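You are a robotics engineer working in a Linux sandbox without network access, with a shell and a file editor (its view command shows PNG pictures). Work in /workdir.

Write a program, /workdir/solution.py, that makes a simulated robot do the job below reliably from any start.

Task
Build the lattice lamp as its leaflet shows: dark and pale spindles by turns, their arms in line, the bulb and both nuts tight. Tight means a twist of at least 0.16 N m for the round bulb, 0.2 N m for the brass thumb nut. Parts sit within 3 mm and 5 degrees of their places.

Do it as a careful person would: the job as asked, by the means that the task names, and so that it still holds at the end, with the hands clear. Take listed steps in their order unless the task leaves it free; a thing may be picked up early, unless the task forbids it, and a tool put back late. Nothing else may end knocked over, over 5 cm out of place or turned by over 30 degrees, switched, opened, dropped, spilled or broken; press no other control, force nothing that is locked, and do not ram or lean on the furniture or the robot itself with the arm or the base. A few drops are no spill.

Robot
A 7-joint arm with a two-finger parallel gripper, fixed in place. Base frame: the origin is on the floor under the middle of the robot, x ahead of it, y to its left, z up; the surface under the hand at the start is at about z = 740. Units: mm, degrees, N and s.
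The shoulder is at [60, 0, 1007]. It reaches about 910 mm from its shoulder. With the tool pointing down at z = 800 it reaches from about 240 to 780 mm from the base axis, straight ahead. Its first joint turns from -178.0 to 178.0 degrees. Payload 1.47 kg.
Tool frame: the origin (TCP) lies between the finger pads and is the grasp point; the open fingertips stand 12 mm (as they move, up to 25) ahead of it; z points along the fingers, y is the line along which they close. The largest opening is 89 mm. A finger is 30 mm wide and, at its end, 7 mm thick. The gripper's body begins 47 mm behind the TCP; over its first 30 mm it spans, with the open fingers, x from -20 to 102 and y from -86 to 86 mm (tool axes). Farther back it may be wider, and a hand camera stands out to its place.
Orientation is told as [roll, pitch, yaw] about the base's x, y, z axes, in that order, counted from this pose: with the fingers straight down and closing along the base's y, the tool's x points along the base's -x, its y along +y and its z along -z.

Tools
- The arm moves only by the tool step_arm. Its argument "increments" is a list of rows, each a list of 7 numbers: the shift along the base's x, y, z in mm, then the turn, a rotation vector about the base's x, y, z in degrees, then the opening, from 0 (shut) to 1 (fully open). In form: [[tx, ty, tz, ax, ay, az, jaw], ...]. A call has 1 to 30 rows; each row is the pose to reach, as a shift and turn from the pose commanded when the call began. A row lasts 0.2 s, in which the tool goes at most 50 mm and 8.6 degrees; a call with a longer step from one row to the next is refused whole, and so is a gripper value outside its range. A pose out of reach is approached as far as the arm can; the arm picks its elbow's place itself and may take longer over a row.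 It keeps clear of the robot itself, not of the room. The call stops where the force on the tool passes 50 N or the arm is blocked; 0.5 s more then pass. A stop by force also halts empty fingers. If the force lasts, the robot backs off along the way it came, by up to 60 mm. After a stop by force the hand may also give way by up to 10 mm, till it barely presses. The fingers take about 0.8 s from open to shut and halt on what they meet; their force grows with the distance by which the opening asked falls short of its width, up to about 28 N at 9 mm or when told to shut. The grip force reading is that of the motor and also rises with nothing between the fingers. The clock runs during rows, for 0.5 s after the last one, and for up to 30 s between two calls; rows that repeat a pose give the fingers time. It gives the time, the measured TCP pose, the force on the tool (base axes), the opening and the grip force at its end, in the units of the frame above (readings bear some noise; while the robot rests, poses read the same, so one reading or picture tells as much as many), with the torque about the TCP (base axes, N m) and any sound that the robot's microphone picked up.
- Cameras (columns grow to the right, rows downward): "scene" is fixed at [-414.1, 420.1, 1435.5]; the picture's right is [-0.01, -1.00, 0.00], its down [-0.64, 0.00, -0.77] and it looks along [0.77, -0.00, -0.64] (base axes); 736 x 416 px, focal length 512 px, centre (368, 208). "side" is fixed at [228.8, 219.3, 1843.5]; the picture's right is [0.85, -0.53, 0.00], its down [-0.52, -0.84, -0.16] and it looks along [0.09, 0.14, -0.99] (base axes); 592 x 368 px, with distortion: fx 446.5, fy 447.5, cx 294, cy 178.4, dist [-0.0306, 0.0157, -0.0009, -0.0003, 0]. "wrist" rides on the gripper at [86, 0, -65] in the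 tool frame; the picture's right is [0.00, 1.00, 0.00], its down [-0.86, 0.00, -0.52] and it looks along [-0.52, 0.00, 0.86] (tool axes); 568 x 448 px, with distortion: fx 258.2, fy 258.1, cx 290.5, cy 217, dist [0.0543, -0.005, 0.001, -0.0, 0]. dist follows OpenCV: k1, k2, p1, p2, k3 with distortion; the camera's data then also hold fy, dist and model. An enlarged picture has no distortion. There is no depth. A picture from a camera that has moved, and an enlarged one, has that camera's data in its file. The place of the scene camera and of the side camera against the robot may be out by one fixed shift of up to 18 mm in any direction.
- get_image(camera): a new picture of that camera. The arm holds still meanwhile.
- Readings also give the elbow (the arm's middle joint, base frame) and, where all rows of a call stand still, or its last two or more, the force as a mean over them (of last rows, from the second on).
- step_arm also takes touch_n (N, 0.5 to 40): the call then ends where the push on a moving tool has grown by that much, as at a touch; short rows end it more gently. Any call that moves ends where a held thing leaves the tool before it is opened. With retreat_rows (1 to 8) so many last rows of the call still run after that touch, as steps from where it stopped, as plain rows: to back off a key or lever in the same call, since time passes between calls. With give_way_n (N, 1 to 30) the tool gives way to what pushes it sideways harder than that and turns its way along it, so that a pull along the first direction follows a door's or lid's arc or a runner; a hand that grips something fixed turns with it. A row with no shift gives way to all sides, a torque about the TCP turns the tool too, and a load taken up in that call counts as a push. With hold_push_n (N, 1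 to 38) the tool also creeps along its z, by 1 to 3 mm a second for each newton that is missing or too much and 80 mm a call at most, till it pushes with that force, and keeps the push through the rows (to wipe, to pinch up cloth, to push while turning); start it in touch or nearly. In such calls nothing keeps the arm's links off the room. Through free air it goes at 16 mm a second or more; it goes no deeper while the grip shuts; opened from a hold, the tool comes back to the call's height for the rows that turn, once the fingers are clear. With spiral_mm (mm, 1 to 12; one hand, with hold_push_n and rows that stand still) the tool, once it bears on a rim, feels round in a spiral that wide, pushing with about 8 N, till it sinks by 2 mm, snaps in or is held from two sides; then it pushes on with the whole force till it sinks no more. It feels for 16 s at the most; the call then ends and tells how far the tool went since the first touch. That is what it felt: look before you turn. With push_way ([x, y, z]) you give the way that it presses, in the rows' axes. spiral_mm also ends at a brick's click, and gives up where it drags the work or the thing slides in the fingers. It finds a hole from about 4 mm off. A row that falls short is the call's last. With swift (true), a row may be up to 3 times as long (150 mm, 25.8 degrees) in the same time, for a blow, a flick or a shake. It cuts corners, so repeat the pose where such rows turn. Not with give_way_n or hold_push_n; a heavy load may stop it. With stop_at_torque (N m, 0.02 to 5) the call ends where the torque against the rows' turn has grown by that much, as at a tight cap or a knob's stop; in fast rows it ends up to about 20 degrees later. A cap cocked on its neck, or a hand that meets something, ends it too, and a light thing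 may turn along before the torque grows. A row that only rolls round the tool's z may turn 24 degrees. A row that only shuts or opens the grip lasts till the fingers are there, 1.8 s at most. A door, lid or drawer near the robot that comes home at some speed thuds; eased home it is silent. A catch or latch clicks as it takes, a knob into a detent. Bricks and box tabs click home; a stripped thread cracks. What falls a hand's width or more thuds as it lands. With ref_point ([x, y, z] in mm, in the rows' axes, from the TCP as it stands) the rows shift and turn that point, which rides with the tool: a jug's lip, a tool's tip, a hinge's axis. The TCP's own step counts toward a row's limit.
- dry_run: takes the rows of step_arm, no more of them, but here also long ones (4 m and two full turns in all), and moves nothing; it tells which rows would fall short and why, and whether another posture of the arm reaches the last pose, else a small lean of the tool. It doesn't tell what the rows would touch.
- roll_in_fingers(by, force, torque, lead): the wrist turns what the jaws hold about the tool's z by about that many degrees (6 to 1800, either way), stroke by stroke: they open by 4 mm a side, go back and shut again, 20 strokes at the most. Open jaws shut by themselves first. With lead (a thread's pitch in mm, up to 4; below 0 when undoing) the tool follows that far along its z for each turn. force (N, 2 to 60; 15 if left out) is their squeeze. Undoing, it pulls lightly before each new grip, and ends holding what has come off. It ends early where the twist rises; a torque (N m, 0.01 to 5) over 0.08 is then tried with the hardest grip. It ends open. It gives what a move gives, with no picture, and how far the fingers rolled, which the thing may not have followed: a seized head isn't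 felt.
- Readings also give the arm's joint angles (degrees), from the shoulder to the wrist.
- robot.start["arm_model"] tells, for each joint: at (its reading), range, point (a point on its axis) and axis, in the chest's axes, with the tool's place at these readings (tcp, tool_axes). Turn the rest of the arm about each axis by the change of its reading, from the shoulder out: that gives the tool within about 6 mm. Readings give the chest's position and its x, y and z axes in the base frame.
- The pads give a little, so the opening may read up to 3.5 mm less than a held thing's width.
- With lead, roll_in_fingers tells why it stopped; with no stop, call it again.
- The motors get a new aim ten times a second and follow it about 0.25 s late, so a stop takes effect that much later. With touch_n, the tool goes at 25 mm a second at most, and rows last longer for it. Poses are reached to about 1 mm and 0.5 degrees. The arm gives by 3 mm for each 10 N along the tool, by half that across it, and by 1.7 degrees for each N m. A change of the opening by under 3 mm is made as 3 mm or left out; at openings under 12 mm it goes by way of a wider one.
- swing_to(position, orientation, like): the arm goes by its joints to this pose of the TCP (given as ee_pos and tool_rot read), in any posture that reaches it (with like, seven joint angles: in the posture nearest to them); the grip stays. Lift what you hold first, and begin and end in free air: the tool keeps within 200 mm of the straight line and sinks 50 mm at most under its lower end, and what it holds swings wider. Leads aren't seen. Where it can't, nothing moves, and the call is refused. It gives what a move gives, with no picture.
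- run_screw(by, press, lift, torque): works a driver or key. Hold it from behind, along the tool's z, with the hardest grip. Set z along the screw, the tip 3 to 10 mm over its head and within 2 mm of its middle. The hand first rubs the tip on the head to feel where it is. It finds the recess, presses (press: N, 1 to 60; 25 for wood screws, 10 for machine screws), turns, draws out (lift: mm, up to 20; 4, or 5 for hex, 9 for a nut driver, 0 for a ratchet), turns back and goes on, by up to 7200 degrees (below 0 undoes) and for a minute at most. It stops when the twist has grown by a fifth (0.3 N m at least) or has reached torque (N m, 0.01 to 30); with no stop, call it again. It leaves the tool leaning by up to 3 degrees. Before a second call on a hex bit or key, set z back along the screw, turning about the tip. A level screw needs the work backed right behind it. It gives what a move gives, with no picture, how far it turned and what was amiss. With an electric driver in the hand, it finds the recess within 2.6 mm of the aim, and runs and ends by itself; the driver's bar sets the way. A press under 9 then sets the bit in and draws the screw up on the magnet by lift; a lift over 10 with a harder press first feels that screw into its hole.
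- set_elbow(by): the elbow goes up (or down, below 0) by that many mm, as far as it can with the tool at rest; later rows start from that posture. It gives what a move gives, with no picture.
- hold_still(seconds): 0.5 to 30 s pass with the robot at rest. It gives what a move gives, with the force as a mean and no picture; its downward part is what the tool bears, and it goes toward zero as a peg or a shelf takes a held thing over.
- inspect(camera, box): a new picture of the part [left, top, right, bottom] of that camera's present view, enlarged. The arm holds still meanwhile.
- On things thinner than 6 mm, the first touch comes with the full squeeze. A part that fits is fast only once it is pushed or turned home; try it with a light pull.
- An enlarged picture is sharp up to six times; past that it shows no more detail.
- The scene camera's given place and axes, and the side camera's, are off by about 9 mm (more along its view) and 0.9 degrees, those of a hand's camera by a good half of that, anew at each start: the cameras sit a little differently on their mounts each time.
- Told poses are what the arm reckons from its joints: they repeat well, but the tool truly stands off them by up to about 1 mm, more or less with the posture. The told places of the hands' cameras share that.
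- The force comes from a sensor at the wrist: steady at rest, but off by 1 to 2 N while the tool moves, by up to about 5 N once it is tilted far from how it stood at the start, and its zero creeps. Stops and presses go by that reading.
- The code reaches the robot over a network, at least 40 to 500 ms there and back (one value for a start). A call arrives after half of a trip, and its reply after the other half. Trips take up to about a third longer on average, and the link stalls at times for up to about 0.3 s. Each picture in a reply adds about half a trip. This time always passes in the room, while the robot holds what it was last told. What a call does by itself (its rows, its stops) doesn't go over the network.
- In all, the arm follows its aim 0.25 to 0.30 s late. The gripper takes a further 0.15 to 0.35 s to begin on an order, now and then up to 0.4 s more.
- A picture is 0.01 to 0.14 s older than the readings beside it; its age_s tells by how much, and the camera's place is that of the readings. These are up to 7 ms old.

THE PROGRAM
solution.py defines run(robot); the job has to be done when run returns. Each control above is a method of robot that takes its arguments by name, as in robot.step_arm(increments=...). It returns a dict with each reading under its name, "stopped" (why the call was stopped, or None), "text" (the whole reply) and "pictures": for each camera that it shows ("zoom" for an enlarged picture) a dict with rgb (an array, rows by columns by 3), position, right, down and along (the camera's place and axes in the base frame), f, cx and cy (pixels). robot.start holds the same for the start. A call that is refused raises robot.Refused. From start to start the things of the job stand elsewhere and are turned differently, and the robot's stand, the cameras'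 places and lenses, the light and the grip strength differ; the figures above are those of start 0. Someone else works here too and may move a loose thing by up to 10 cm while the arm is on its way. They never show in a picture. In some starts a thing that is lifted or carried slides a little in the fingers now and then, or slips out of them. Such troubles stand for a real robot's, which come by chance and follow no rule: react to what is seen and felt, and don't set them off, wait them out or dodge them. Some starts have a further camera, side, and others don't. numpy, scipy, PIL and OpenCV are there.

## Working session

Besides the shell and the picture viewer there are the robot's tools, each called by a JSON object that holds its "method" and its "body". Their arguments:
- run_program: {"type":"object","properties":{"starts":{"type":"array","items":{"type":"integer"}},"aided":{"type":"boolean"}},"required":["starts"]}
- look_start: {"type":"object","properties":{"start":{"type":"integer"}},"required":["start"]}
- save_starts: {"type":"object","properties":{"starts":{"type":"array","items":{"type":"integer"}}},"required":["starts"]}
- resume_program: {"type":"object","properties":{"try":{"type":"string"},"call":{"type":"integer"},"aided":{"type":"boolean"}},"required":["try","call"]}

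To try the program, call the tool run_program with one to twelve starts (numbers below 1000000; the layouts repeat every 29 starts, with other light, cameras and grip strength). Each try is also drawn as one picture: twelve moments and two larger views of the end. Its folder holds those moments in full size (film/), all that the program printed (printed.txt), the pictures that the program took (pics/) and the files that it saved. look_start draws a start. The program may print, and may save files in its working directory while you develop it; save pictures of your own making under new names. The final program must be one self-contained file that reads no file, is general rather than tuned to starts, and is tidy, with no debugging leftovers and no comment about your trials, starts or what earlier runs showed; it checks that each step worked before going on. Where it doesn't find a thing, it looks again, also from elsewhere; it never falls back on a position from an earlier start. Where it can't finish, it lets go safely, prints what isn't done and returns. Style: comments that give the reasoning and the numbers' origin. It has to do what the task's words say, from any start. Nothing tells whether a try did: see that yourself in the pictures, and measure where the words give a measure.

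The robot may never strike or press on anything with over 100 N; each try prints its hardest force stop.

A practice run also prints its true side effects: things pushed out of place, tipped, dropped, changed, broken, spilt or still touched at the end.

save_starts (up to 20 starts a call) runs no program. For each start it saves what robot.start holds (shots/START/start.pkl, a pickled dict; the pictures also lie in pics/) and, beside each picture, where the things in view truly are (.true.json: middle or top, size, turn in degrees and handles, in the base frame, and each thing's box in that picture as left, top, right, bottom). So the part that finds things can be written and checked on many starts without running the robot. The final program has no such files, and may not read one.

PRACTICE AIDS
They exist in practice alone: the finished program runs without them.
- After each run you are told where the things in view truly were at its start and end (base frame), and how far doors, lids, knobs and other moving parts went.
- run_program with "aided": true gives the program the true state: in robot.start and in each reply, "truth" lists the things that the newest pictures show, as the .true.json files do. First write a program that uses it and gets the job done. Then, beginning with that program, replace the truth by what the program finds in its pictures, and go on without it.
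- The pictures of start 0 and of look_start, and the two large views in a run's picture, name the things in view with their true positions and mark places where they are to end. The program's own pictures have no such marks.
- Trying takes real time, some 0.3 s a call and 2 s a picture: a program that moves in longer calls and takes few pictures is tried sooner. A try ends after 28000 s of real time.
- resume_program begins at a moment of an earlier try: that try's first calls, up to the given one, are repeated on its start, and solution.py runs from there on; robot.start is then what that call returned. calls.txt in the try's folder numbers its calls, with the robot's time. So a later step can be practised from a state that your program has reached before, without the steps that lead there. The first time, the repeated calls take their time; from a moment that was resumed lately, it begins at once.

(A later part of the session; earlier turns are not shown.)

```bash
cd /workdir; cat src/30_vision.py
```

```text
# ---------------------------------------------------------------------------
# Seeing: shapes are fitted to the edges in the hand camera's pictures.
# ---------------------------------------------------------------------------
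# Mean and spread of each material's log brightness, red over green and green over blue,
# counted from those of the table top.
TONES = {'table': ((-.1, 0, 0), (.35, .022, .028)), 'floor': ((-.3, .08, -.04), (.15, .025, .025)),
         'dark': ((-1., .12, -.05), (.5, .05, .055)), 'beech': ((-.35, .065, .065), (.35, .022, .028)),
         'pale': ((-.3, .145, .18), (.35, .03, .05)), 'amber': ((-.55, .22, .3), (.22, .045, .15)),
         'brass': ((-.7, .25, .82), (.55, .12, .2)), 'white': ((.1, -.045, -.115), (.35, .03, .035))}


class Thing:
    """A thing on the table or in the hand."""

    def __init__(self, kind, pose, shape=None):
        self.kind, self.pose, self.shape = kind, pose, shape or SHAPES[kind]
        self.built = False      # it sits in its place on the lamp

    @property
    def centre(self):
        return apply(self.pose, self.shape.centre)

    @property
    def lean(self):
        return angle_between(self.pose[:3, 2], UP)


def sample(image, uv):
    """The image's values at pixel places of any array shape."""
    flat = np.clip(uv.reshape(-1, 2), -9, 9999).astype(np.float32)
    count = len(flat)
    flat = np.pad(flat, ((0, 1024 - count % 1024), (0, 0))).reshape(-1, 1024, 2)
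    values = cv2.remap(image, flat, None, cv2.INTER_LINEAR)
    return values.reshape(-1, image.shape[2])[:count].reshape(uv.shape[:-1] + image.shape[2:])


class View:
    """A picture without distortion, its edges, and where the camera and the tool were."""

    def __init__(self, picture, tool, opening, camera):
        self.tool, self.opening, self.camera = tool, opening, camera
        self.told = shift(*picture['position'])
        axes = np.array([picture['right'], picture['down'], picture['along']]).T
        self.told[:3, :3] = Rotation.from_matrix(axes).as_matrix()
        self.f = picture['f']
        self.middle = np.array([picture['cx'], picture['cy']]) - .5     # told from the pixel's corner
        rgb = np.ascontiguousarray(picture['rgb'][..., :3])
        self.size = np.array(rgb.shape[1::-1])
        self.low, self.high = np.zeros(2), self.size - 1.       # corners of the part that holds picture
        if picture.get('dist') is not None:
            lens, ideal = (np.array([[self.f, 0, self.middle[0]], [0, fy, self.middle[1]], [0, 0, 1]])
                           for fy in (picture.get('fy', self.f), self.f))
            maps = cv2.initUndistortRectifyMap(lens, np.array(picture['dist'], float), None, ideal,
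                                               rgb.shape[1::-1], cv2.CV_32FC1)
            rgb = cv2.remap(rgb, *maps, cv2.INTER_CUBIC, borderMode=cv2.BORDER_REPLICATE)
            for k in (0, 1):
                filled = np.flatnonzero(((maps[k] >= 0) & (maps[k] <= self.high[k])).all(axis=k))
                self.low[k], self.high[k] = filled[0], filled[-1]
        self.rgb = rgb
        # Logarithms make steps in brightness and hue independent of the light.
        log = np.log(rgb.astype(np.float32) + 12.)
        r, g, b = log.transpose(2, 0, 1)
        self.tone = cv2.GaussianBlur(np.dstack([(r + g + b) / 3, r - g, g - b]), (0, 0), .8)
        gx, gy = (cv2.Sobel(self.tone, cv2.CV_32F, *d) / 8 for d in ((1, 0), (0, 1)))
        # Squaring the gradient as a complex number keeps its line but not its sign.
        self.field = np.dstack([(gx * gx - gy * gy).sum(axis=2), (2 * gx * gy).sum(axis=2)])
        self.grain = max(.004, 2.2 * np.sqrt(np.median(np.linalg.norm(self.field, axis=2))))
        self._soft, self._colours = {}, None

    @property
    def pose(self):
        return self.told @ self.camera.error

    def project(self, X):
        """Pixels and depths of points."""
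        local = apply(inverse(self.pose), X)
        depth = np.maximum(local[..., 2], 1.)
        return self.middle + self.f * local[..., :2] / depth[..., None], depth

    def ray(self, uv):
        return np.concatenate([(uv - self.middle) / self.f, np.ones(uv.shape[:-1] + (1,))], -1) @ self.pose[:3, :3].T

    def within(self, uv, margin=2):
        return ((uv >= self.low + margin) & (uv <= self.high - margin)).all(axis=-1)

    def clear(self, X, others):
        """Which points lie in the picture with neither the hand nor another thing before them."""
        eye = self.pose[:3, 3]
        seen = self.within(self.project(X)[0])
        if not seen.any():
            return seen
        middle = X[seen].mean(axis=0)
        spread = np.linalg.norm(X[seen] - middle, axis=1).max()
        for shape, pose in [(finger_screen(round(self.opening)), self.tool)] + [(t.shape, t.pose) for t in others]:
            offset = apply(pose, shape.centre) - eye
            nearest = np.clip(offset @ unit(middle - eye), 0., np.linalg.norm(middle - eye)) * unit(middle - eye)
            if np.linalg.norm(offset - nearest) < shape.radius + spread and seen.any():
                back = inverse(pose)
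                seen[seen] = ~shape.hides(apply(back, eye), apply(back, X[seen]))
        return seen

    def outline(self, shape, pose, others=(), gap=4.):
        """The shape's visible edge points, some pixels apart, and the edges' normals in the picture."""
        uv, depth = self.project(apply(pose, shape.centre))
        if depth < 20 or not self.within(uv, -1.2 * shape.radius * self.f / depth):
            return np.zeros((0, 3)), np.zeros((0, 2))
        P, way = shape.edges(apply(inverse(pose), self.pose[:3, 3]), max(gap * depth / self.f, shape.radius / 45))
        X, way = apply(pose, P), way @ pose[:3, :3].T
        seen = self.within(self.project(X)[0]) if isinstance(shape, Lines) else self.clear(X, others)
        along = unit(self.project(X[seen] + .2 * way[seen])[0] - self.project(X[seen])[0])
        return X[seen], np.c_[-along[:, 1], along[:, 0]]

    def nearest_edges(self, X, normal, slack):
        """For each point: how far along its normal the likeliest edge lies (px), and its strength (0..1)."""
        uv, depth = self.project(X)
        sigma = np.clip(slack * self.f / depth, 1., 14.)
        reach = int(2.5 * sigma.max()) + 1
        steps = np.arange(-reach, reach + 1.)
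        field = sample(self.field, uv[:, None] + steps[:, None] * normal[:, None])
        response = np.sqrt(np.maximum((field * doubled(normal)[:, None]).sum(axis=2), 0.))
        left, mid, right = response[:, :-2], response[:, 1:-1], response[:, 2:]
        offset = steps[1:-1] + .5 * (left - right) / np.minimum(left + right - 2 * mid, -1e-9)
        strength = mid ** 2 / (mid ** 2 + self.grain ** 2) * ((mid >= left) & (mid > right))
        liking = strength * mid ** .5 * np.exp(-.5 * (steps[1:-1] / sigma[:, None]) ** 2)
        best = np.arange(len(X)), liking.argmax(axis=1)
        return np.clip(offset[best], -reach, reach), strength[best], sigma

    def soft(self, blur):
        """The edge field, evened out in strength and spread by so many pixels."""
        blur = max(.5, round(2 * blur) / 2)
        if blur not in self._soft:
            level = np.linalg.norm(self.field, axis=2, keepdims=True) + (1.5 * self.grain) ** 2
            self._soft[blur] = cv2.GaussianBlur(self.field / level, (0, 0), blur) * np.sqrt(1 + blur * blur / 1.5)
        return self._soft[blur]

    def colour(self, name):
        """For each pixel the chance that it shows this material."""
        if self._colours is None:
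            tone = self.tone - self.camera.table_tone
            odds = {key: np.exp(-.5 * (((tone - np.float32(mean)) / np.float32(spread)) ** 2).sum(axis=2))
                    for key, (mean, spread) in TONES.items()}
            total = sum(odds.values()) + .005
            self._colours = {key: (value / total)[..., None] for key, value in odds.items()}
        return self._colours[name]

    def unhidden(self):
        """1 for the pixels that show the room, 0 for the fingers and the empty border."""
        mask = np.zeros(self.rgb.shape[:2], np.float32)
        mask[int(self.low[1]):int(self.high[1]), int(self.low[0]):int(self.high[0])] = 1
        for box in finger_boxes(self.opening, 3.):
            corners = self.project(apply(self.tool @ box.at, box.skin(999.)))[0]
            cv2.fillConvexPoly(mask, cv2.convexHull(corners.astype(np.int32)), 0)
        return mask


def doubled(normal):
    return np.c_[normal[:, 0] ** 2 - normal[:, 1] ** 2, 2 * normal[:, 0] * normal[:, 1]]


def equations(view, thing, others, slack):
    """Linear equations that tie the thing's and the camera's small motions to the edges seen."""
    X, normal = view.outline(thing.shape, thing.pose, others)
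    if len(X) < 6:
        return None
    offset, strength, sigma = view.nearest_edges(X, normal, slack)
    local = apply(inverse(view.pose), X)
    gain = view.f / local[:, 2:] * np.c_[normal, -(normal * local[:, :2]).sum(axis=1) / local[:, 2]]
    world = gain @ view.pose[:3, :3].T
    of_thing = np.c_[world, np.cross(X - thing.centre, world)]
    of_camera = -np.c_[gain, np.cross(local, gain)]
    # Neighbouring points share their errors, so a point counts as 2 px of noise.
    weight = strength / (1 + (offset / sigma) ** 2) ** 2 / np.maximum(sigma, 2.) ** 2
    return of_thing, of_camera, offset, weight


def moved(thing, step):
    """The thing's pose after a shift and a turn about its centre, in base axes."""
    return shift(*thing.centre) @ twist(step) @ shift(*-thing.centre) @ thing.pose


def doubt(spreads, frame=np.eye(4)):
    """Inverse covariance from three spreads in mm and three in degrees along a frame's axes."""
    axes = np.kron(np.eye(2), frame[:3, :3])
    return axes @ np.diag(1 / np.r_[spreads[:3], np.radians(spreads[3:])] ** 2) @ axes.T


def fit(thing, views, others, stiffness, slacks=(3., 2., 1.2, .7, .4, .3)):
    """Move the thing onto its edges; stiffness tells how firmly it is held to where it was."""
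    total = np.zeros(6)
    for slack in slacks:
        H, g = stiffness.copy(), -stiffness @ total
        for view in views:
            rows = equations(view, thing, others, slack)
            if rows:
                J, _, offset, weight = rows
                H += (J.T * weight) @ J
                g += (J.T * weight) @ offset
        step = np.linalg.solve(H, g)
        thing.pose = moved(thing, step)
        total += step


def match(thing, views, others):
    """The share of the thing's visible edges that the pictures bear out, and their number."""
    hits = count = 0
    for view in views:
        X, normal = view.outline(thing.shape, thing.pose, others)
        if len(X) >= 6:
            offset, strength, sigma = view.nearest_edges(X, normal, .5)
            hits += (strength * np.exp(-.5 * (offset / sigma) ** 2)).sum()
            count += len(X)
    return hits / max(count, 1), count


def best_of(thing, poses, shifts, views, others, blur):
    """Give the thing that one of the poses, with one of the shifts, which lies best on the edges."""
    scores = np.zeros((len(poses), len(shifts)))
    for k, pose in enumerate(poses):
        count = 0
        for view in views:
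            X, normal = view.outline(thing.shape, pose, others, gap=5.)
            if len(X) >= 6:
                uv, depth = view.project(X + shifts[:, None])
                field = sample(view.soft(min(blur * view.f / depth.mean(), 8.)), uv)
                scores[k] += (field * doubled(normal)).sum(axis=(1, 2))
                count += len(X)
        scores[k] /= count + 20
    k, j = np.unravel_index(scores.argmax(), scores.shape)
    thing.pose = shift(*shifts[j]) @ poses[k]


def grid(reach, step):
    """Level shifts within a square."""
    ticks = np.arange(-round(reach / step), round(reach / step) + 1) * step
    return np.array([[x, y, 0.] for x in ticks for y in ticks])


def finger_sightings(views):
    return [(Thing('fingers', view.tool, finger_outline(view.opening)), [view], (), doubt([.01] * 6)) for view in views]


class Camera:
    """How the hand camera truly sits against its told place."""

    def __init__(self):
        self.error = np.eye(4)
        self.table_tone = np.array([5.05, .03, .12], np.float32)    # the beige top in average light

    def balance(self, views):
        """Take the table's tone in this light: the commonest one near the usual."""
        tones = np.vstack([view.tone[::6, ::6].reshape(-1, 3) for view in views])
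        for width in (1.6, 1.3, 1., .8, .7, .7):
            near = (np.abs(tones - self.table_tone) < width * np.array([.3, .04, .05])).all(axis=1)
            if near.any():
                self.table_tone = np.median(tones[near], axis=0)

    def calibrate(self, sightings, slacks):
        """Fit the error together with things' poses; a sighting is (thing, views, others, stiffness)."""
        size = 6 + 6 * len(sightings)
        prior = np.zeros((size, size))
        prior[:6, :6] = doubt([5, 5, 5, .6, .6, .6])      # the mount's stated scatter
        for k, sighting in enumerate(sightings, 1):
            prior[6 * k:6 * k + 6, 6 * k:6 * k + 6] = sighting[3]
        total = np.r_[untwist(self.error), np.zeros(size - 6)]
        for slack in slacks:
            H, g = prior.copy(), -prior @ total
            for k, (thing, views, others, _) in enumerate(sightings, 1):
                index = np.r_[0:6, 6 * k:6 * k + 6]
                for view in views:
                    rows = equations(view, thing, others, slack)
                    if rows:
                        J, weight = np.c_[rows[1], rows[0]], rows[3]
                        H[np.ix_(index, index)] += (J.T * weight) @ J
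                        g[index] += (J.T * weight) @ rows[2]
            step = np.linalg.solve(H, g)
            total += step
            self.error = self.error @ twist(step[:6])
            for k, sighting in enumerate(sightings, 1):
                sighting[0].pose = moved(sighting[0], step[6 * k:6 * k + 6])
```

```bash
cd /workdir; cat src/40_search.py src/50_arm.py
```

```text
# ---------------------------------------------------------------------------
# Finding things: colours that agree across many pictures give guesses, edges decide.
# ---------------------------------------------------------------------------
class Mosaic:
    """The pictures' colours, projected onto level planes and averaged."""
    CELL = 3.

    def __init__(self, views, middle, reach):
        self.views = [(view, view.unhidden()) for view in views]
        self.corner = np.asarray(middle[:2]) - reach
        self.count = int(2 * reach / self.CELL)
        self.layers = {}

    def places(self, rows, columns):
        return self.corner + self.CELL * np.stack([columns, rows], -1)

    def cells_in(self, corners):
        cells = ((np.asarray(corners)[:, :2] - self.corner) / self.CELL).astype(np.int32)
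        return cv2.fillConvexPoly(np.zeros((self.count,) * 2, np.uint8), cv2.convexHull(cells), 1) > 0

    def layer(self, colour, height):
        """The chance of the colour in each cell at this height over the table."""
        height = 6 * round(height / 6)
        if (colour, height) not in self.layers:
            total = np.zeros((self.count, self.count, 2), np.float32)
            for view, mask in self.views:
                back = inverse(view.pose)
                plane = np.c_[self.CELL * back[:3, :2], apply(back, [*self.corner, TABLE + height])]
                lens = np.array([[view.f, 0, view.middle[0]], [0, view.f, view.middle[1]], [0, 0, 1]])
                # Slanting rays count less, and those near the horizon not at all.
                ys, xs = np.ogrid[:mask.shape[0], :mask.shape[1]]
                x, y = np.float32((xs - view.middle[0]) / view.f), np.float32((ys - view.middle[1]) / view.f)
                down = -view.pose[2, :3].astype(np.float32)
                weight = mask * np.maximum((down[0] * x + down[1] * y + down[2]) / np.sqrt(1 + x * x + y * y) - .35, 0)
                total += cv2.warpPerspective(np.dstack([view.colour(colour)[..., 0] * weight, weight]), lens @ plane,
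                                             total.shape[:2], flags=cv2.INTER_LINEAR | cv2.WARP_INVERSE_MAP)
            self.layers[colour, height] = np.pad(total[..., 0] / (total[..., 1] + .05), 90)
        return self.layers[colour, height]

    def mean(self, colour, P):
        """For each cell, the colour's mean over points given from that cell of the table."""
        total = np.zeros((self.count, self.count), np.float32)
        for x, y, z in P:
            row, column = 90 + round(y / self.CELL), 90 + round(x / self.CELL)
            total += self.layer(colour, z)[row:row + self.count, column:column + self.count]
        return total / len(P)

    def guesses(self, kind, attitudes, allowed):
        """The likeliest poses: the thing's colours are there, and its main colour is not beside it."""
        main = SHAPES[kind].solids[0].colour
        best, which = np.zeros(allowed.shape, np.float32), np.zeros(allowed.shape, int)
        for k, attitude in enumerate(attitudes):
            inside, beside = probes(SHAPES[kind], attitude)
            score = sum((1. if colour == main else .4) * self.mean(colour, P) for colour, P in inside.items())
            score -= .8 * self.mean(main, beside)
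            which[score > best] = k
            best = np.maximum(best, score)
        best *= allowed
        apart = 2 * int(SHAPES[kind].radius / 12) + 5
        peaks = np.argwhere((best == ndimage.maximum_filter(best, apart)) & (best > min(.3, .6 * best.max())))
        peaks = sorted(map(tuple, peaks), key=lambda cell: -best[cell])
        return [(shift(*self.places(*cell), TABLE) @ attitudes[which[cell]], best[cell]) for cell in peaks]


def probes(shape, pose):
    """Points well inside each material of a shape, and points level with the main one's beside it."""
    step = np.clip(shape.radius / 6, 6., 30.)
    inside = {}
    for solid in shape.solids:
        core = np.maximum(solid.half - 3., 0.) * ([0, 0, 1] if isinstance(solid, Lathe) else 1)
        P = np.stack(np.meshgrid(*[spaced(-h, h, step) for h in core]), -1).reshape(-1, 3)
        if isinstance(solid, Box) and solid.half[2] < 12:
            P[:, 2] = solid.half[2]
        inside.setdefault(solid.colour, []).append(apply(pose @ solid.at, P))
    main = shape.solids[0]
    start, ways = inside[main.colour][0], circle(1., 0., 1.)[0]
    walk = start[:, None, None] + ways[:, None] * np.arange(4., 36., 3.)[:, None]
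    sides = ConvexHull(apply(pose @ main.at, main.skin(step))[:, :2]).equations
    out = (walk[..., :2] @ sides[:, :2].T + sides[:, 2]).max(axis=-1) > 4.5
    beside = np.take_along_axis(walk, out.argmax(axis=2)[..., None, None], 2)[out.any(axis=2)][:, 0]
    return {colour: thinned(np.vstack(P), step) for colour, P in inside.items()}, thinned(beside, 1.5 * step)


def resting(kind):
    """Ways in which a thing may rest; each is a list of poses about its centre's place on the table."""
    def lying(lean, height, turns=360):
        return [shift(z=height) @ turn('z', yaw) @ turn('y', lean) @ shift(*-SHAPES[kind].centre) @ roll
                for yaw in range(0, turns, 15)]

    roll = turn('z', 90) if 'spindle' in kind else np.eye(4)        # a lying spindle has its arms level
    if 'spindle' in kind:
        return [[shift(z=5)], lying(90, 9, 180) + lying(72, 20) + lying(90, 29, 180)]
    if kind == 'post':
        return [[shift(z=5)], lying(90, 12, 180) + lying(74, 20) + lying(60, 26) + lying(90, 31, 180)]
    if kind == 'bulb':
        return [[shift(z=6)], lying(72, 18)]
    if kind == 'nut':
        return [[np.eye(4)]]
    return [[turn('z', yaw) @ shift(*-SHAPES[kind].centre[:2])
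             for yaw in range(0, 360 if kind in ('plinth', 'leaflet') else 180, 4)]]


def nearest_views(views, thing, count=7):
    """The pictures that show most of the thing, and from nearest."""
    marks = apply(thing.pose, thing.shape.skin[::max(1, len(thing.shape.skin) // 20)])
    worth = [view.clear(marks, ()).mean() * view.f / np.linalg.norm(view.pose[:3, 3] - thing.centre) for view in views]
    return [views[k] for k in np.argsort(worth)[::-1][:count] if worth[k] > 0]


def overlap(a, b):
    """Whether two things reach into each other, further than a tenon into its hole."""
    if np.linalg.norm(a.centre - b.centre) > a.shape.radius + b.shape.radius:
        return False
    return any((q.shape.distance(apply(inverse(q.pose) @ p.pose, p.shape.skin)) < 0).mean() > .2
               for p, q in ((a, b), (b, a)))


LEVEL = doubt([8, 8, .3, .1, .1, 6])        # for a thing that rests on something level
FREE = doubt([6, 6, 4, 12, 12, 12])


class Table:
    """What is known of the things on the table."""

    def __init__(self, camera):
        self.camera = camera
        self.things = []
        self.plinth = None
        self.outline = None

    def all(self, kind):
        return [thing for thing in self.things if thing.kind == kind]

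    def others(self, *these):
        return [thing for thing in self.things if thing not in these]

    def find_plinth(self, views, middle):
        """The plinth is the largest dark thing; seen from several sides it also shows how the camera sits."""
        self.camera.balance(views)
        mosaic = Mosaic(views, middle, 700.)
        tried = []
        for pose, _ in mosaic.guesses('plinth', resting('plinth')[0], np.ones((mosaic.count,) * 2))[:3]:
            for flip in (0, 180):
                self.camera.error, plinth = np.eye(4), Thing('plinth', pose @ turn('z', flip))
                near = nearest_views(views, plinth, 14)
                self.camera.calibrate([(plinth, near, (), doubt([20, 20, .5, .05, .05, 6]))],
                                      np.repeat([14, 10, 7, 5, 3, 2, 1], 3))
                tried.append((match(plinth, near, ())[0], self.camera.error, plinth))
            if max(trial[0] for trial in tried) > .6:
                break
        score, self.camera.error, plinth = max(tried, key=lambda trial: trial[0], default=(0, np.eye(4), None))
        self.plinth = plinth if score > .45 else None
        return score

    def calibrate(self, views, finger_views):
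        """The fingers fix where the camera sits, things far apart on the table fix where it points."""
        sightings = [(thing, nearest_views(views, thing, 14), self.others(thing), doubt([20, 20, .5, .05, .05, 6]))
                     for thing in self.things if thing.kind in ('plinth', 'middle rail', 'top rail', 'rack')]
        self.camera.calibrate(sightings + finger_sightings(finger_views), (2, 2, 1.5, 1.5, 1, 1, .7, .5, .4, .3))

    def on_top(self, points):
        """How far inside the table's edge the points are."""
        return np.array([cv2.pointPolygonTest(self.outline, (float(x), float(y)), True) for x, y in points[:, :2]])

    def seat(self, thing):
        """Put an upright thing down on what is under it, or into the hole there."""
        height = 12. if thing.kind == 'panel' else 0.       # the floor of its stand's groove
        for base in self.things:
            x, y, _ = apply(inverse(base.pose), thing.pose[:3, 3])
            half = base.shape.solids[0].half
            if base.kind in ('rack', 'pegs', 'holder', 'plinth') and abs(x) < half[0] and abs(y) < half[1]:
                height = 2 * half[2]
                if base.kind == 'rack' and 'spindle' in thing.kind:
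                    height -= TENON
                if base.kind == 'holder' and thing.kind == 'bulb':
                    height = 6.
        thing.pose = shift(*thing.pose[:2, 3], TABLE + height) @ turn('z', bearing(thing.pose[:3, 0]))

    def settle(self, thing, views, reach, leans=()):
        """Fit a thing whose place is known to within the reach; tells how well its edges then agree."""
        others, views = self.others(thing), nearest_views(views, thing)
        upright = thing.lean < 20
        turns = (0,) if upright else (-10, 0, 10)
        if upright and 'spindle' in thing.kind:
            turns = range(0, 180, 15)
        elif thing.shape.radius > 100 and reach > 10:
            turns = range(-12, 13, 3)
        if upright:
            self.seat(thing)
        poses = [moved(thing, np.radians([0, 0, 0, 0, 0, yaw])) for yaw in turns]
        poses += [shift(*thing.centre[:2], TABLE) @ pose for pose in leans
                  if abs(unit(pose[:2, 2]) @ unit(thing.pose[:2, 2])) > .95]
        best_of(thing, poses, grid(reach, max(1.5, reach / 7)), views, others, max(1.2, reach / 7))
        if upright:
            self.seat(thing)
        slacks = (6, 4) * (reach > 10) + (3, 2, 1.5, 1, .7, .5)
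        fit(thing, views, others, LEVEL if upright and thing.kind != 'panel' else FREE, slacks)
        return match(thing, views, others)[0]

    def find_edge(self, mosaic):
        """The table is the rectangle round the larger patches of its colour."""
        top = ndimage.binary_opening(mosaic.layer('table', 0)[90:-90, 90:-90] > .7, iterations=4)
        labels = ndimage.label(top)[0]
        areas = np.bincount(labels[top])
        cells = np.argwhere(np.isin(labels, np.flatnonzero(areas > .1 * areas.max())))
        self.outline = cv2.boxPoints(cv2.minAreaRect(mosaic.places(*cells.T).astype(np.float32)))

    def recognise(self, views, wanted):
        """Look for so many things of each kind, beside those that are known already."""
        mosaic = Mosaic(views, self.plinth.centre, 720.)
        if self.outline is None:
            self.find_edge(mosaic)
        for kinds in (('leaflet', 'top rail', 'middle rail', 'rack', 'pegs'), ('panel', 'holder'),
                      ('bulb', 'nut', 'post', 'dark spindle', 'pale spindle')):
            trials = []
            for kind in (kind for kind in kinds if wanted.get(kind)):
                allowed = ndimage.binary_dilation(mosaic.cells_in(self.outline), iterations=3)
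                for leaflet in self.all('leaflet'):     # its drawings would pass for parts, its corners for the bulb
                    rim = 35 * (kind == 'bulb')
                    corners = [[x, y, 0] for x in (-210 - rim, 210 + rim) for y in (-rim, 400)]
                    allowed &= ~mosaic.cells_in(apply(leaflet.pose, corners))
                for attitudes in resting(kind):
                    guesses = ((Thing(kind, pose), colour) for pose, colour in mosaic.guesses(kind, attitudes, allowed))
                    free = (guess for guess in guesses if not any(overlap(guess[0], other) for other in self.things))
                    for thing, colour in itertools.islice(free, 2 * KIT[kind] + 2):
                        if True:
                            reach = {'leaflet': 36., 'panel': 28.}.get(kind, 6.)
                            edges = self.settle(thing, views, reach, attitudes if thing.lean > 20 else ())
                            thing.dbg = (round(float(edges),2), round(float(colour),2))
                            trials.append((edges * edges * colour, thing))
            self.rejected = getattr(self,'rejected',[])
            for score, thing in sorted(trials, key=lambda trial: -trial[0]):
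                rival=[other for other in self.things if overlap(thing, other)]
                if rival:
                    if rival[0].kind!=thing.kind and len(getattr(rival[0],'dbg',()))==2: rival[0].dbg+=(thing.kind[:2],thing.dbg[0])
                    continue
                if wanted[thing.kind] and score > .05:
                    self.things.append(thing)
                    wanted[thing.kind] -= 1
                    if thing.kind == 'panel' and not self.all('stand'):
                        self.things.append(Thing('stand', shift(*thing.pose[:2, 3], TABLE) @ turn('z', bearing(thing.pose[:3, 0])))); self.things[-1].dbg=(0,0)
                else: self.rejected.append(thing)


# ---------------------------------------------------------------------------
# Moving the arm.
# ---------------------------------------------------------------------------
TOOL_DOWN = turn('y', 180.)     # the pose that told orientations are counted from
FULL_OPENING = 89.


def hand_pose(place, heading, tilt=0.):
    """Tool pose with the camera's side toward the heading; a positive tilt lowers that side."""
    return shift(*place) @ turn('z', heading) @ turn('y', tilt) @ turn('x', 180.)


class Arm:
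    """The robot's controls in terms of tool poses."""

    def __init__(self, robot):
        self.robot = robot
        self.jaw = 1.
        self.note(robot.start)
        model = robot.start['arm_model']
        self.shoulder = np.array(robot.start['chest position']) + model['point'][0]
        self.camera = Camera()
        self.first_view = self.view(robot.start['pictures']['wrist'])
        self.mount = inverse(self.pose) @ self.first_view.told

    def note(self, reply):
        self.reply = reply
        self.pose = shift(*reply['ee_pos'])
        self.pose[:3, :3] = Rotation.from_euler('xyz', reply['tool_rot'], degrees=True).as_matrix()
        self.pose = self.pose @ TOOL_DOWN
        self.opening = reply['gripper_width']
        self.force = np.array(reply['wrist_force'])
        self.joints = np.array(reply['joint angles'])
        return reply['stopped']

    def view(self, picture):
        return View(picture, self.pose, self.opening, self.camera)

    def wide(self):
        return self.view(self.robot.get_image(camera='wrist')['pictures']['wrist'])

    def posture(self, T):
        """Wrist point, forearm direction, distance from the shoulder, wrist bend and roll, elbow up.

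        From the arm's model: upper arm 298, forearm 351 with its axis 12.7 degrees off the line
        to the elbow, and a wrist that lies 247 behind the TCP and 76 beside the tool's axis."""
        z, x = T[..., :3, 2], T[..., :3, 0]
        wrist = knuckle = T[..., :3, 3] - 247 * z
        for _ in range(5):
            line = wrist - self.shoulder
            span = np.linalg.norm(line, axis=-1)
            corner = np.arccos(np.clip((span ** 2 + 351 ** 2 - 298 ** 2) / (2 * 351 * span), -1, 1))
            pitch = (np.arcsin(line[..., 2] / span) - corner - np.radians(12.7))[..., None]
            forearm = np.cos(pitch) * unit(line * [1, 1, 0]) + np.sin(pitch) * UP
            cos = (forearm * z).sum(axis=-1)
            beside = unit(forearm - cos[..., None] * z)
            wrist = knuckle - 76 * beside
        roll = np.arctan2((np.cross(beside, x) * z).sum(axis=-1), (beside * x).sum(axis=-1))
        return wrist, forearm, span, np.degrees(np.arccos(np.clip(cos, -1, 1))), np.degrees(roll)

    def polar(self, T):
        """A pose as bearing and distance from the first joint, height, the tool's lean (2) and its roll."""
        line = T[:3, 3] - self.shoulder
        R = turn('z', -bearing(line))[:3, :3] @ T[:3, :3]
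        axis = np.cross(-UP, R[:, 2])
        lean = unit(axis) * angle_between(-UP, R[:, 2])
        upright = Rotation.from_rotvec(-lean, degrees=True).as_matrix() @ R
        return np.array([bearing(line), np.hypot(*line[:2]), T[2, 3], lean[0], lean[1], -bearing(upright[:, 0])])

    def from_polar(self, v):
        lean = twist(np.r_[0, 0, 0, np.radians(v[3:5]), 0])
        return (shift(*self.shoulder[:2], v[2]) @ turn('z', v[0]) @ shift(v[1]) @ lean
                @ turn('z', -v[5]) @ turn('x', 180.))

    def arc(self, start, end):
        """Poses round the first joint; the roll takes the way that the last joint allows."""
        a, b = self.polar(start), self.polar(end)
        a[5] = self.joints[6] + wrap(a[5] - self.joints[6])
        roll = self.posture(end)[4]
        b[5] = roll + wrap(b[5] - roll)
        fine = [self.from_polar(a + t * (b - a)) for t in np.linspace(0, 1, 9)]
        count = 8 * max(self.steps(p, q, 42., 7.5) for p, q in zip(fine, fine[1:]))
        return [self.from_polar(a + t * (b - a)) for t in np.linspace(0, 1, int(count) + 2)[1:]]

    @staticmethod
    def steps(start, end, mm, degrees):
        change = untwist(inverse(start) @ end)
        return max(np.linalg.norm(change[:3]) / mm, np.degrees(np.linalg.norm(change[3:])) / degrees)

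    def line(self, start, end, mm=35.):
        count = int(self.steps(start, end, mm, min(7.5, mm / 3))) + 1
        spin = untwist(inverse(start) @ end) * [0, 0, 0, 1, 1, 1]
        return [shift(*t * (end[:3, 3] - start[:3, 3])) @ start @ twist(t * spin)
                for t in np.linspace(0, 1, count + 1)[1:]]

    def rows(self, poses, origin):
        return [[float(v) for v in np.r_[T[:3, 3] - origin[:3, 3],
                                         np.degrees(untwist(T @ inverse(origin))[3:]), self.jaw]] for T in poses]

    def follow(self, poses, **options):
        """Go through the poses; tells why the arm stopped, if it did."""
        while poses:
            # A call's turn is kept under half a turn, where rotation vectors flip.
            count = 1
            while count < min(len(poses), 30) and self.steps(self.pose, poses[count], 1e9, 150.) < 1:
                count += 1
            stopped = self.note(self.robot.step_arm(increments=self.rows(poses[:count], self.pose), **options))
            if stopped:
                return stopped
            poses = poses[count:]
        return None

    def glide(self, target, mm=35., **options):
        return self.follow(self.line(self.pose, target, mm), **options)

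    def set_opening(self, width):
        self.jaw = float(np.clip(width / FULL_OPENING, 0., 1.))
        return self.follow([self.pose])
```

```bash
cd /workdir; cat dev/dv.py dev/t7.py dev/run7.sh dev/t9.py dev/e3.py dev/e4.py; ls runs; ls runs/007_start1; ls start0 start0/pics; ls shots | head -50
```

```text
import sys, glob, pickle, time, json
sys.path.insert(0,'/workdir/dev')
from PIL import Image
import functools
for _f in sorted(glob.glob('/workdir/src/*.py')): exec(compile(open(_f).read(),_f,'exec'))
if 'finger_screen' not in globals():
    @functools.lru_cache(None)
    def finger_screen(w): return Shape(*[Box((-17,17),sorted((s*(w/2-1),s*(w/2+14))),(-45,27)) for s in (1,-1)])
    SHAPES={}
def oldview(p,cam):
    T=np.eye(4); T[:3,:3]=p['R']; T[:3,3]=p['p']; return View(p,T,p['width'],cam)
def overlay(view,things,others=(),s=2,crop=True,gamma=.7,pad=12):
    im=cv2.resize((255*(view.rgb/255.)**gamma).astype('uint8'),None,fx=s,fy=s,interpolation=cv2.INTER_CUBIC); al=[]
    for t in things:
        X,n=view.outline(t.shape,t.pose,[o for o in others if o is not t]); uv=(view.project(X)[0]+.5)*s-.5; al.append(uv)
        for u in uv: cv2.circle(im,(int(round(u[0])),int(round(u[1]))),1 if s>1.5 else 0,(0,255,255),-1)
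    if crop and sum(map(len,al)):
        al=np.vstack(al); lo=np.maximum(al.min(0)-pad*s,0).astype(int); hi=(al.max(0)+pad*s).astype(int); im=im[lo[1]:hi[1],lo[0]:hi[0]]
    return im
def hs(ims):
    h=max(i.shape[0] for i in ims); return np.hstack([np.pad(i,((0,h-i.shape[0]),(0,2),(0,0))) for i in ims])
def vs(ims):
    w=max(i.shape[1] for i in ims); return np.vstack([np.pad(i,((0,2),(0,w-i.shape[1]),(0,0))) for i in ims])
def sv(im,n='m'): Image.fromarray(im).save(f'/workdir/v/{n}.png')
def show(T): return np.r_[T[:3,3].round(1), Rotation.from_matrix(T[:3,:3]).as_euler('xyz',degrees=True).round(2)].tolist()
def tune(build,dims,thing,views,others=(),steps=(1.,.5,.25,.1),fixed=(),refit=None):
    "coordinate search of dims on a sharp edge score"
    def score():
        thing.shape=SHAPES[thing.kind]=build(**dims); tot=0;n=0
        for v in views:
            X,nn=v.outline(thing.shape,thing.pose,others,gap=3.)
            if len(X)<3: continue
            o,s,sg=v.nearest_edges(X,nn,slack); tot+=(s*(np.exp(-.5*(o/sg)**2)-.4)).sum()
        return tot
    for st in steps:
        slack=max(st*.9,.25)
        for rep in range(2):
            for k in dims:
                if k in fixed: continue
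                x=dims[k]; c=[]
                for d in (-1,-.5,0,.5,1):
                    dims[k]=x+d*st; c.append((score(),-abs(d),dims[k]))
                dims[k]=round(max(c)[2],3)
            score()
            if refit: refit(slack)
    return dims
np.set_printoptions(suppress=True,precision=2,linewidth=170)
def onz(v,uv,z):
    r=v.ray(np.array(uv,float)); e=v.pose[:3,3]; return e+r*(z-e[2])/r[2]
def tri(*pairs):
    A=np.zeros((3,3));b=np.zeros(3)
    for v,uv in pairs:
        r=unit(v.ray(np.array(uv,float))); M=np.eye(3)-np.outer(r,r); A+=M; b+=M@v.pose[:3,3]
    return np.linalg.solve(A,b)
def truth(s):
    tr=json.load(open(f'/workdir/shots/{s}/pics/000_scene.true.json')); return tr if isinstance(tr,list) else tr['things']
STARTS=(1,2,4,8,10,13,14,17,18,19)
def loadworld(s):
    L=pickle.load(open(f'/workdir/runs/007_start{s}/log.pkl','rb')); cam=Camera(); th,ol,cam.error,cam.table_tone=pickle.load(open(f'/workdir/dev/world{s}.pkl','rb'))
    tb=Table(cam); tb.things=[Thing(*x) for x in th]; tb.plinth=tb.things[0]; tb.outline=ol
    return tb,[oldview(p,cam) for p in L[:20]]
exec(open('/workdir/dev/dv.py').read())
def check(tb,s):
    out=[]
    for q in truth(s)[1:]:
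        k=q['name'].replace('bored ',''); c=[t for t in tb.all(k)]
        if not c: out.append(f'MISSING {k}'); continue
        t=min(c,key=lambda t:np.linalg.norm(t.centre-q['centre'])); e=np.linalg.norm(t.centre-q['centre'])
        dy=abs((bearing(t.pose[:3,0])-q['yaw']+90)%180-90) if k!='post' else 0
        lean=min(t.lean,180-t.lean); ql=min(q['tilt'],180-q['tilt'])
        out.append(f"{e:.1f}"+(f"/y{dy:.0f}" if dy>4 else '')+(f"/l{lean:.0f}v{ql}" if abs(lean-ql)>3 else '')+(f" {k} {q['centre']}" if e>5 else ''))
    return ' '.join(out)
if __name__=='__main__':
  for s in eval(sys.argv[1]):
    L=pickle.load(open(f'runs/007_start{s}/log.pkl','rb')); cam=Camera(); V=[oldview(p,cam) for p in L[:20]]
    t0=time.time(); tb=Table(cam); sc=tb.find_plinth(V,np.array([400,200])); tb.things=[tb.plinth]; tb.calibrate(V,[oldview(p,cam) for p in L[22:24]]); t1=time.time()
    w=dict(KIT); tb.recognise(V,w)
    print(s,'plinth %.2f'%sc,'t %.0f %.0f'%(t1-t0,time.time()-t1),{k:v for k,v in w.items() if v},check(tb,s))
    print('    acc',' '.join(f"{t.kind[:3]}{t.dbg}".replace(' ','').replace('0.','.').replace("'",'') for t in tb.things[1:] if t.dbg[0]<.5 and t.kind!='stand' or t.kind in ('panel','bulb','holder','top rail')))
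    print('    rej',' '.join(f"{t.kind[:3]}{t.dbg}".replace(' ','').replace('0.','.').replace("'",'') for t in sorted(tb.rejected,key=lambda t:-t.dbg[0]**2*t.dbg[1])[:5]))
    pickle.dump(([(t.kind,t.pose) for t in tb.things],tb.outline,cam.error,cam.table_tone),open(f'dev/world{s}.pkl','wb'))
(OMP_NUM_THREADS=1 python3 dev/t7.py "$1" > /tmp/a.txt 2>&1 & OMP_NUM_THREADS=1 python3 dev/t7.py "$2" > /tmp/b.txt 2>&1; wait); cat /tmp/a.txt /tmp/b.txt
exec(open('/workdir/dev/dv.py').read())
ims=[]
for s,i in ((17,17),(2,16),(10,17)):
    tb,V=loadworld(s); ims.append(overlay(V[i],tb.things,tb.things,s=1.3,crop=False,gamma=.8)); print(tb.outline.round().tolist(),[t.centre.round() for t in tb.all('bulb')])
sv(hs(ims))
acc={}
for s in (10,17,8,13):
    tb,V=loadworld(s)
    for t in tb.things:
        for so in t.shape.solids[:1]:
            for v in nearest_views(V,t,8):
                X=apply(t.pose@so.at,so.skin(6.)); X=X[v.clear(X,tb.others(t))]; X=X[~t.shape.hides(apply(inverse(t.pose),v.pose[:3,3]),apply(inverse(t.pose),X))] if len(X) else X
                E=v.outline(t.shape,t.pose,gap=2.)[0]
                if len(X) and len(E):
                    u=v.project(X)[0]; d=np.linalg.norm(u[:,None]-v.project(E)[0],axis=2).min(1); u=u[d>2.2]
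                    if len(u): acc.setdefault(t.kind,[]).append(sample(v.tone,u)-tb.camera.table_tone)
for k,c in acc.items():
    c=np.vstack(c); q=np.percentile(c,[8,50,92],axis=0); print(k,len(c),*q.T)
import pickle, time
SHAPES={}
def run(robot):
    a = Arm(robot); log=[]; t0=time.time()
    def shot(name, box=None, cam='wrist'):
        r = robot.get_image(camera=cam) if box is None else robot.inspect(camera=cam, box=box)
        pic = dict(list(r['pictures'].values())[0]); pic.update(name=name, p=a.pose[:3,3].copy(), R=a.pose[:3,:3].copy(), q=a.joints.copy(), width=a.opening); log.append(pic)
    def go(T):
        s=a.follow(a.arc(a.pose,T)); print(s, np.round(T[:3,3]), np.round(a.pose[:3,3]-T[:3,3],1), np.degrees(untwist(inverse(T)@a.pose)[3:]).round(2), a.joints, np.round(a.posture(T)[2:],1), round(time.time()-t0))
    az0 = bearing(np.array(robot.start['truth'][0]['centre'])-a.shoulder)
    a.glide(shift(z=max(0,1080-a.pose[2,3]))@a.pose)
    def station(az,r,side): 
        return shift(*a.shoulder[:2])@turn('z',az)@shift(r,0,1080)@turn('z',side*90)@turn('y',-15)@shift(-86*0,0,0)@turn('x',180)
    for k in range(-4,5):
        go(station(az0+13*k-9,400,1)); shot(f'in{k}')
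    for k in range(5,-6,-1):
        go(station(az0+10*k+6,590,-1)); shot(f'out{k}')
    go(station(az0+40,560,0)); shot('f_open'); shot('fz_open',[130,200,450,448])
    for w in (50,20,0):
        a.set_opening(w); print(a.opening); shot(f'fz_{w}',[170,220,410,409])
    a.set_opening(89)
    for d in [(1,0,0),(1,0,0),(1,0,0),(-.5,0,0),(-.5,0,0),(0,.3,0),(0,.3,0),(0,.3,0),(0,0,0),(0,0,0),(0,0,-5),(0,0,-5),(3,3,0),(0,0,0)]:
        p=a.pose[:3,3].copy(); a.note(robot.step_arm(increments=[list(d)+[0,0,0,1]]*2)); print(d,(a.pose[:3,3]-p).round(1),a.reply['tool_rot'])
    pickle.dump(log,open('log.pkl','wb'))
import pickle, time
SHAPES={}
def run(robot):
    a = Arm(robot); log=[]; out=open('out.txt','w')
    def P(*x): print(*x,file=out,flush=True)
    def shot(name, box=None, cam='wrist'):
        r = robot.get_image(camera=cam) if box is None else robot.inspect(camera=cam, box=box)
        pic = dict(list(r['pictures'].values())[0]); pic.update(name=name, p=a.pose[:3,3].copy(), R=a.pose[:3,:3].copy(), q=a.joints.copy(), width=a.opening); log.append(pic)
    def go(T):
        s=a.follow(a.arc(a.pose,T)); P(s, np.round(T[:3,3]), np.round(a.pose[:3,3]-T[:3,3],1), a.joints, np.round(a.posture(T)[2:],1))
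    sc=robot.start['pictures']['scene']; eye=np.array(sc['position'])
    a.glide(shift(z=max(0,1080-a.pose[2,3]))@a.pose)
    az=bearing(eye+np.array(sc['along'])*800-a.shoulder)
    p=(shift(*a.shoulder[:2])@turn('z',az)@shift(380,0,1010))[:3,3]
    ray=unit(p+[0,0,60]-eye); z=unit(-UP+ray*(ray@UP)); 
    for name,y in (('y',ray),('x',np.cross(z,ray)),('-x',-np.cross(z,ray))):
        T=shift(*p); T[:3,:3]=np.c_[np.cross(y,z),y,z]; go(T)
        for w in ((89,) if name=='y' else (89,18)):
            a.set_opening(w)
            c=apply(a.pose,[20 if name=='y' else 0,0,-70])-eye; d=c@sc['along']; u=sc['cx']+sc['f']*(c@sc['right'])/d; v=sc['cy']+sc['f']*(c@sc['down'])/d; h=sc['f']*135/d
            H,W=sc['rgb'].shape[:2]
            shot(f'{name}{w}',[max(0,u-h*1.3),max(0,v-h),min(W,u+h*1.3),min(H,v+h)],'scene')
    pickle.dump(log,open('log.pkl','wb'))
    T=hand_pose(p+[0,0,70],az+40); go(T)
    for by in (100,100):
        t0=time.time(); r=robot.set_elbow(by=by); a.note(r); P('elbow',r['text'],time.time()-t0)
    far=hand_pose((shift(*a.shoulder[:2])@turn('z',az)@shift(800,0,1080))[:3,3],az+40)
    P(robot.dry_run(increments=a.rows([shift(z=10)@a.pose,far,shift(z=10)@a.pose],a.pose)))
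    P(robot.dry_run(increments=a.rows([shift(z=10)@a.pose],a.pose)))
    P(robot.dry_run(increments=a.rows([a.pose@turn('z',k) for k in (90,170,-110,-20)],a.pose)))
    T=hand_pose((shift(*a.shoulder[:2])@turn('z',az-30)@shift(500,0,1080))[:3,3],az+100)
    rot=Rotation.from_matrix((T@inverse(TOOL_DOWN))[:3,:3]).as_euler('xyz',degrees=True)
    t0=time.time(); r=robot.swing_to(position=T[:3,3].tolist(),orientation=rot.tolist(),like=[az-30,0,0,110,0,90,-130]); a.note(r); P('swing',r['text'],time.time()-t0, a.pose[:3,3]-T[:3,3])
    for k in range(6):
        go(hand_pose((shift(*a.shoulder[:2])@turn('z',az-30*(-1)**k)@shift(500-100*(k%3),0,1080))[:3,3],az+100*(-1)**k,(-1)**(k//2)*20))
    r=robot.set_elbow(by=200); a.note(r); P('elbow',r['text'])
002_start1
003_start0
005_start0
006_start0
007_start1
007_start10
007_start13
007_start14
007_start17
007_start18
007_start19
007_start2
007_start4
007_start8
008_start0
008_start6
calls.txt
film
film.png
log.pkl
pics
printed.txt
solution.py
start0:
pics

start0/pics:
000_scene.json
000_scene.png
000_side.json
000_side.png
000_wrist.json
000_wrist.png
0
1
10
11
12
13
14
15
16
17
18
19
2
29
3
30
31
32
33
34
35
36
37
38
39
4
40
41
42
43
44
45
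46
47
48
5
6
7
8
9
```

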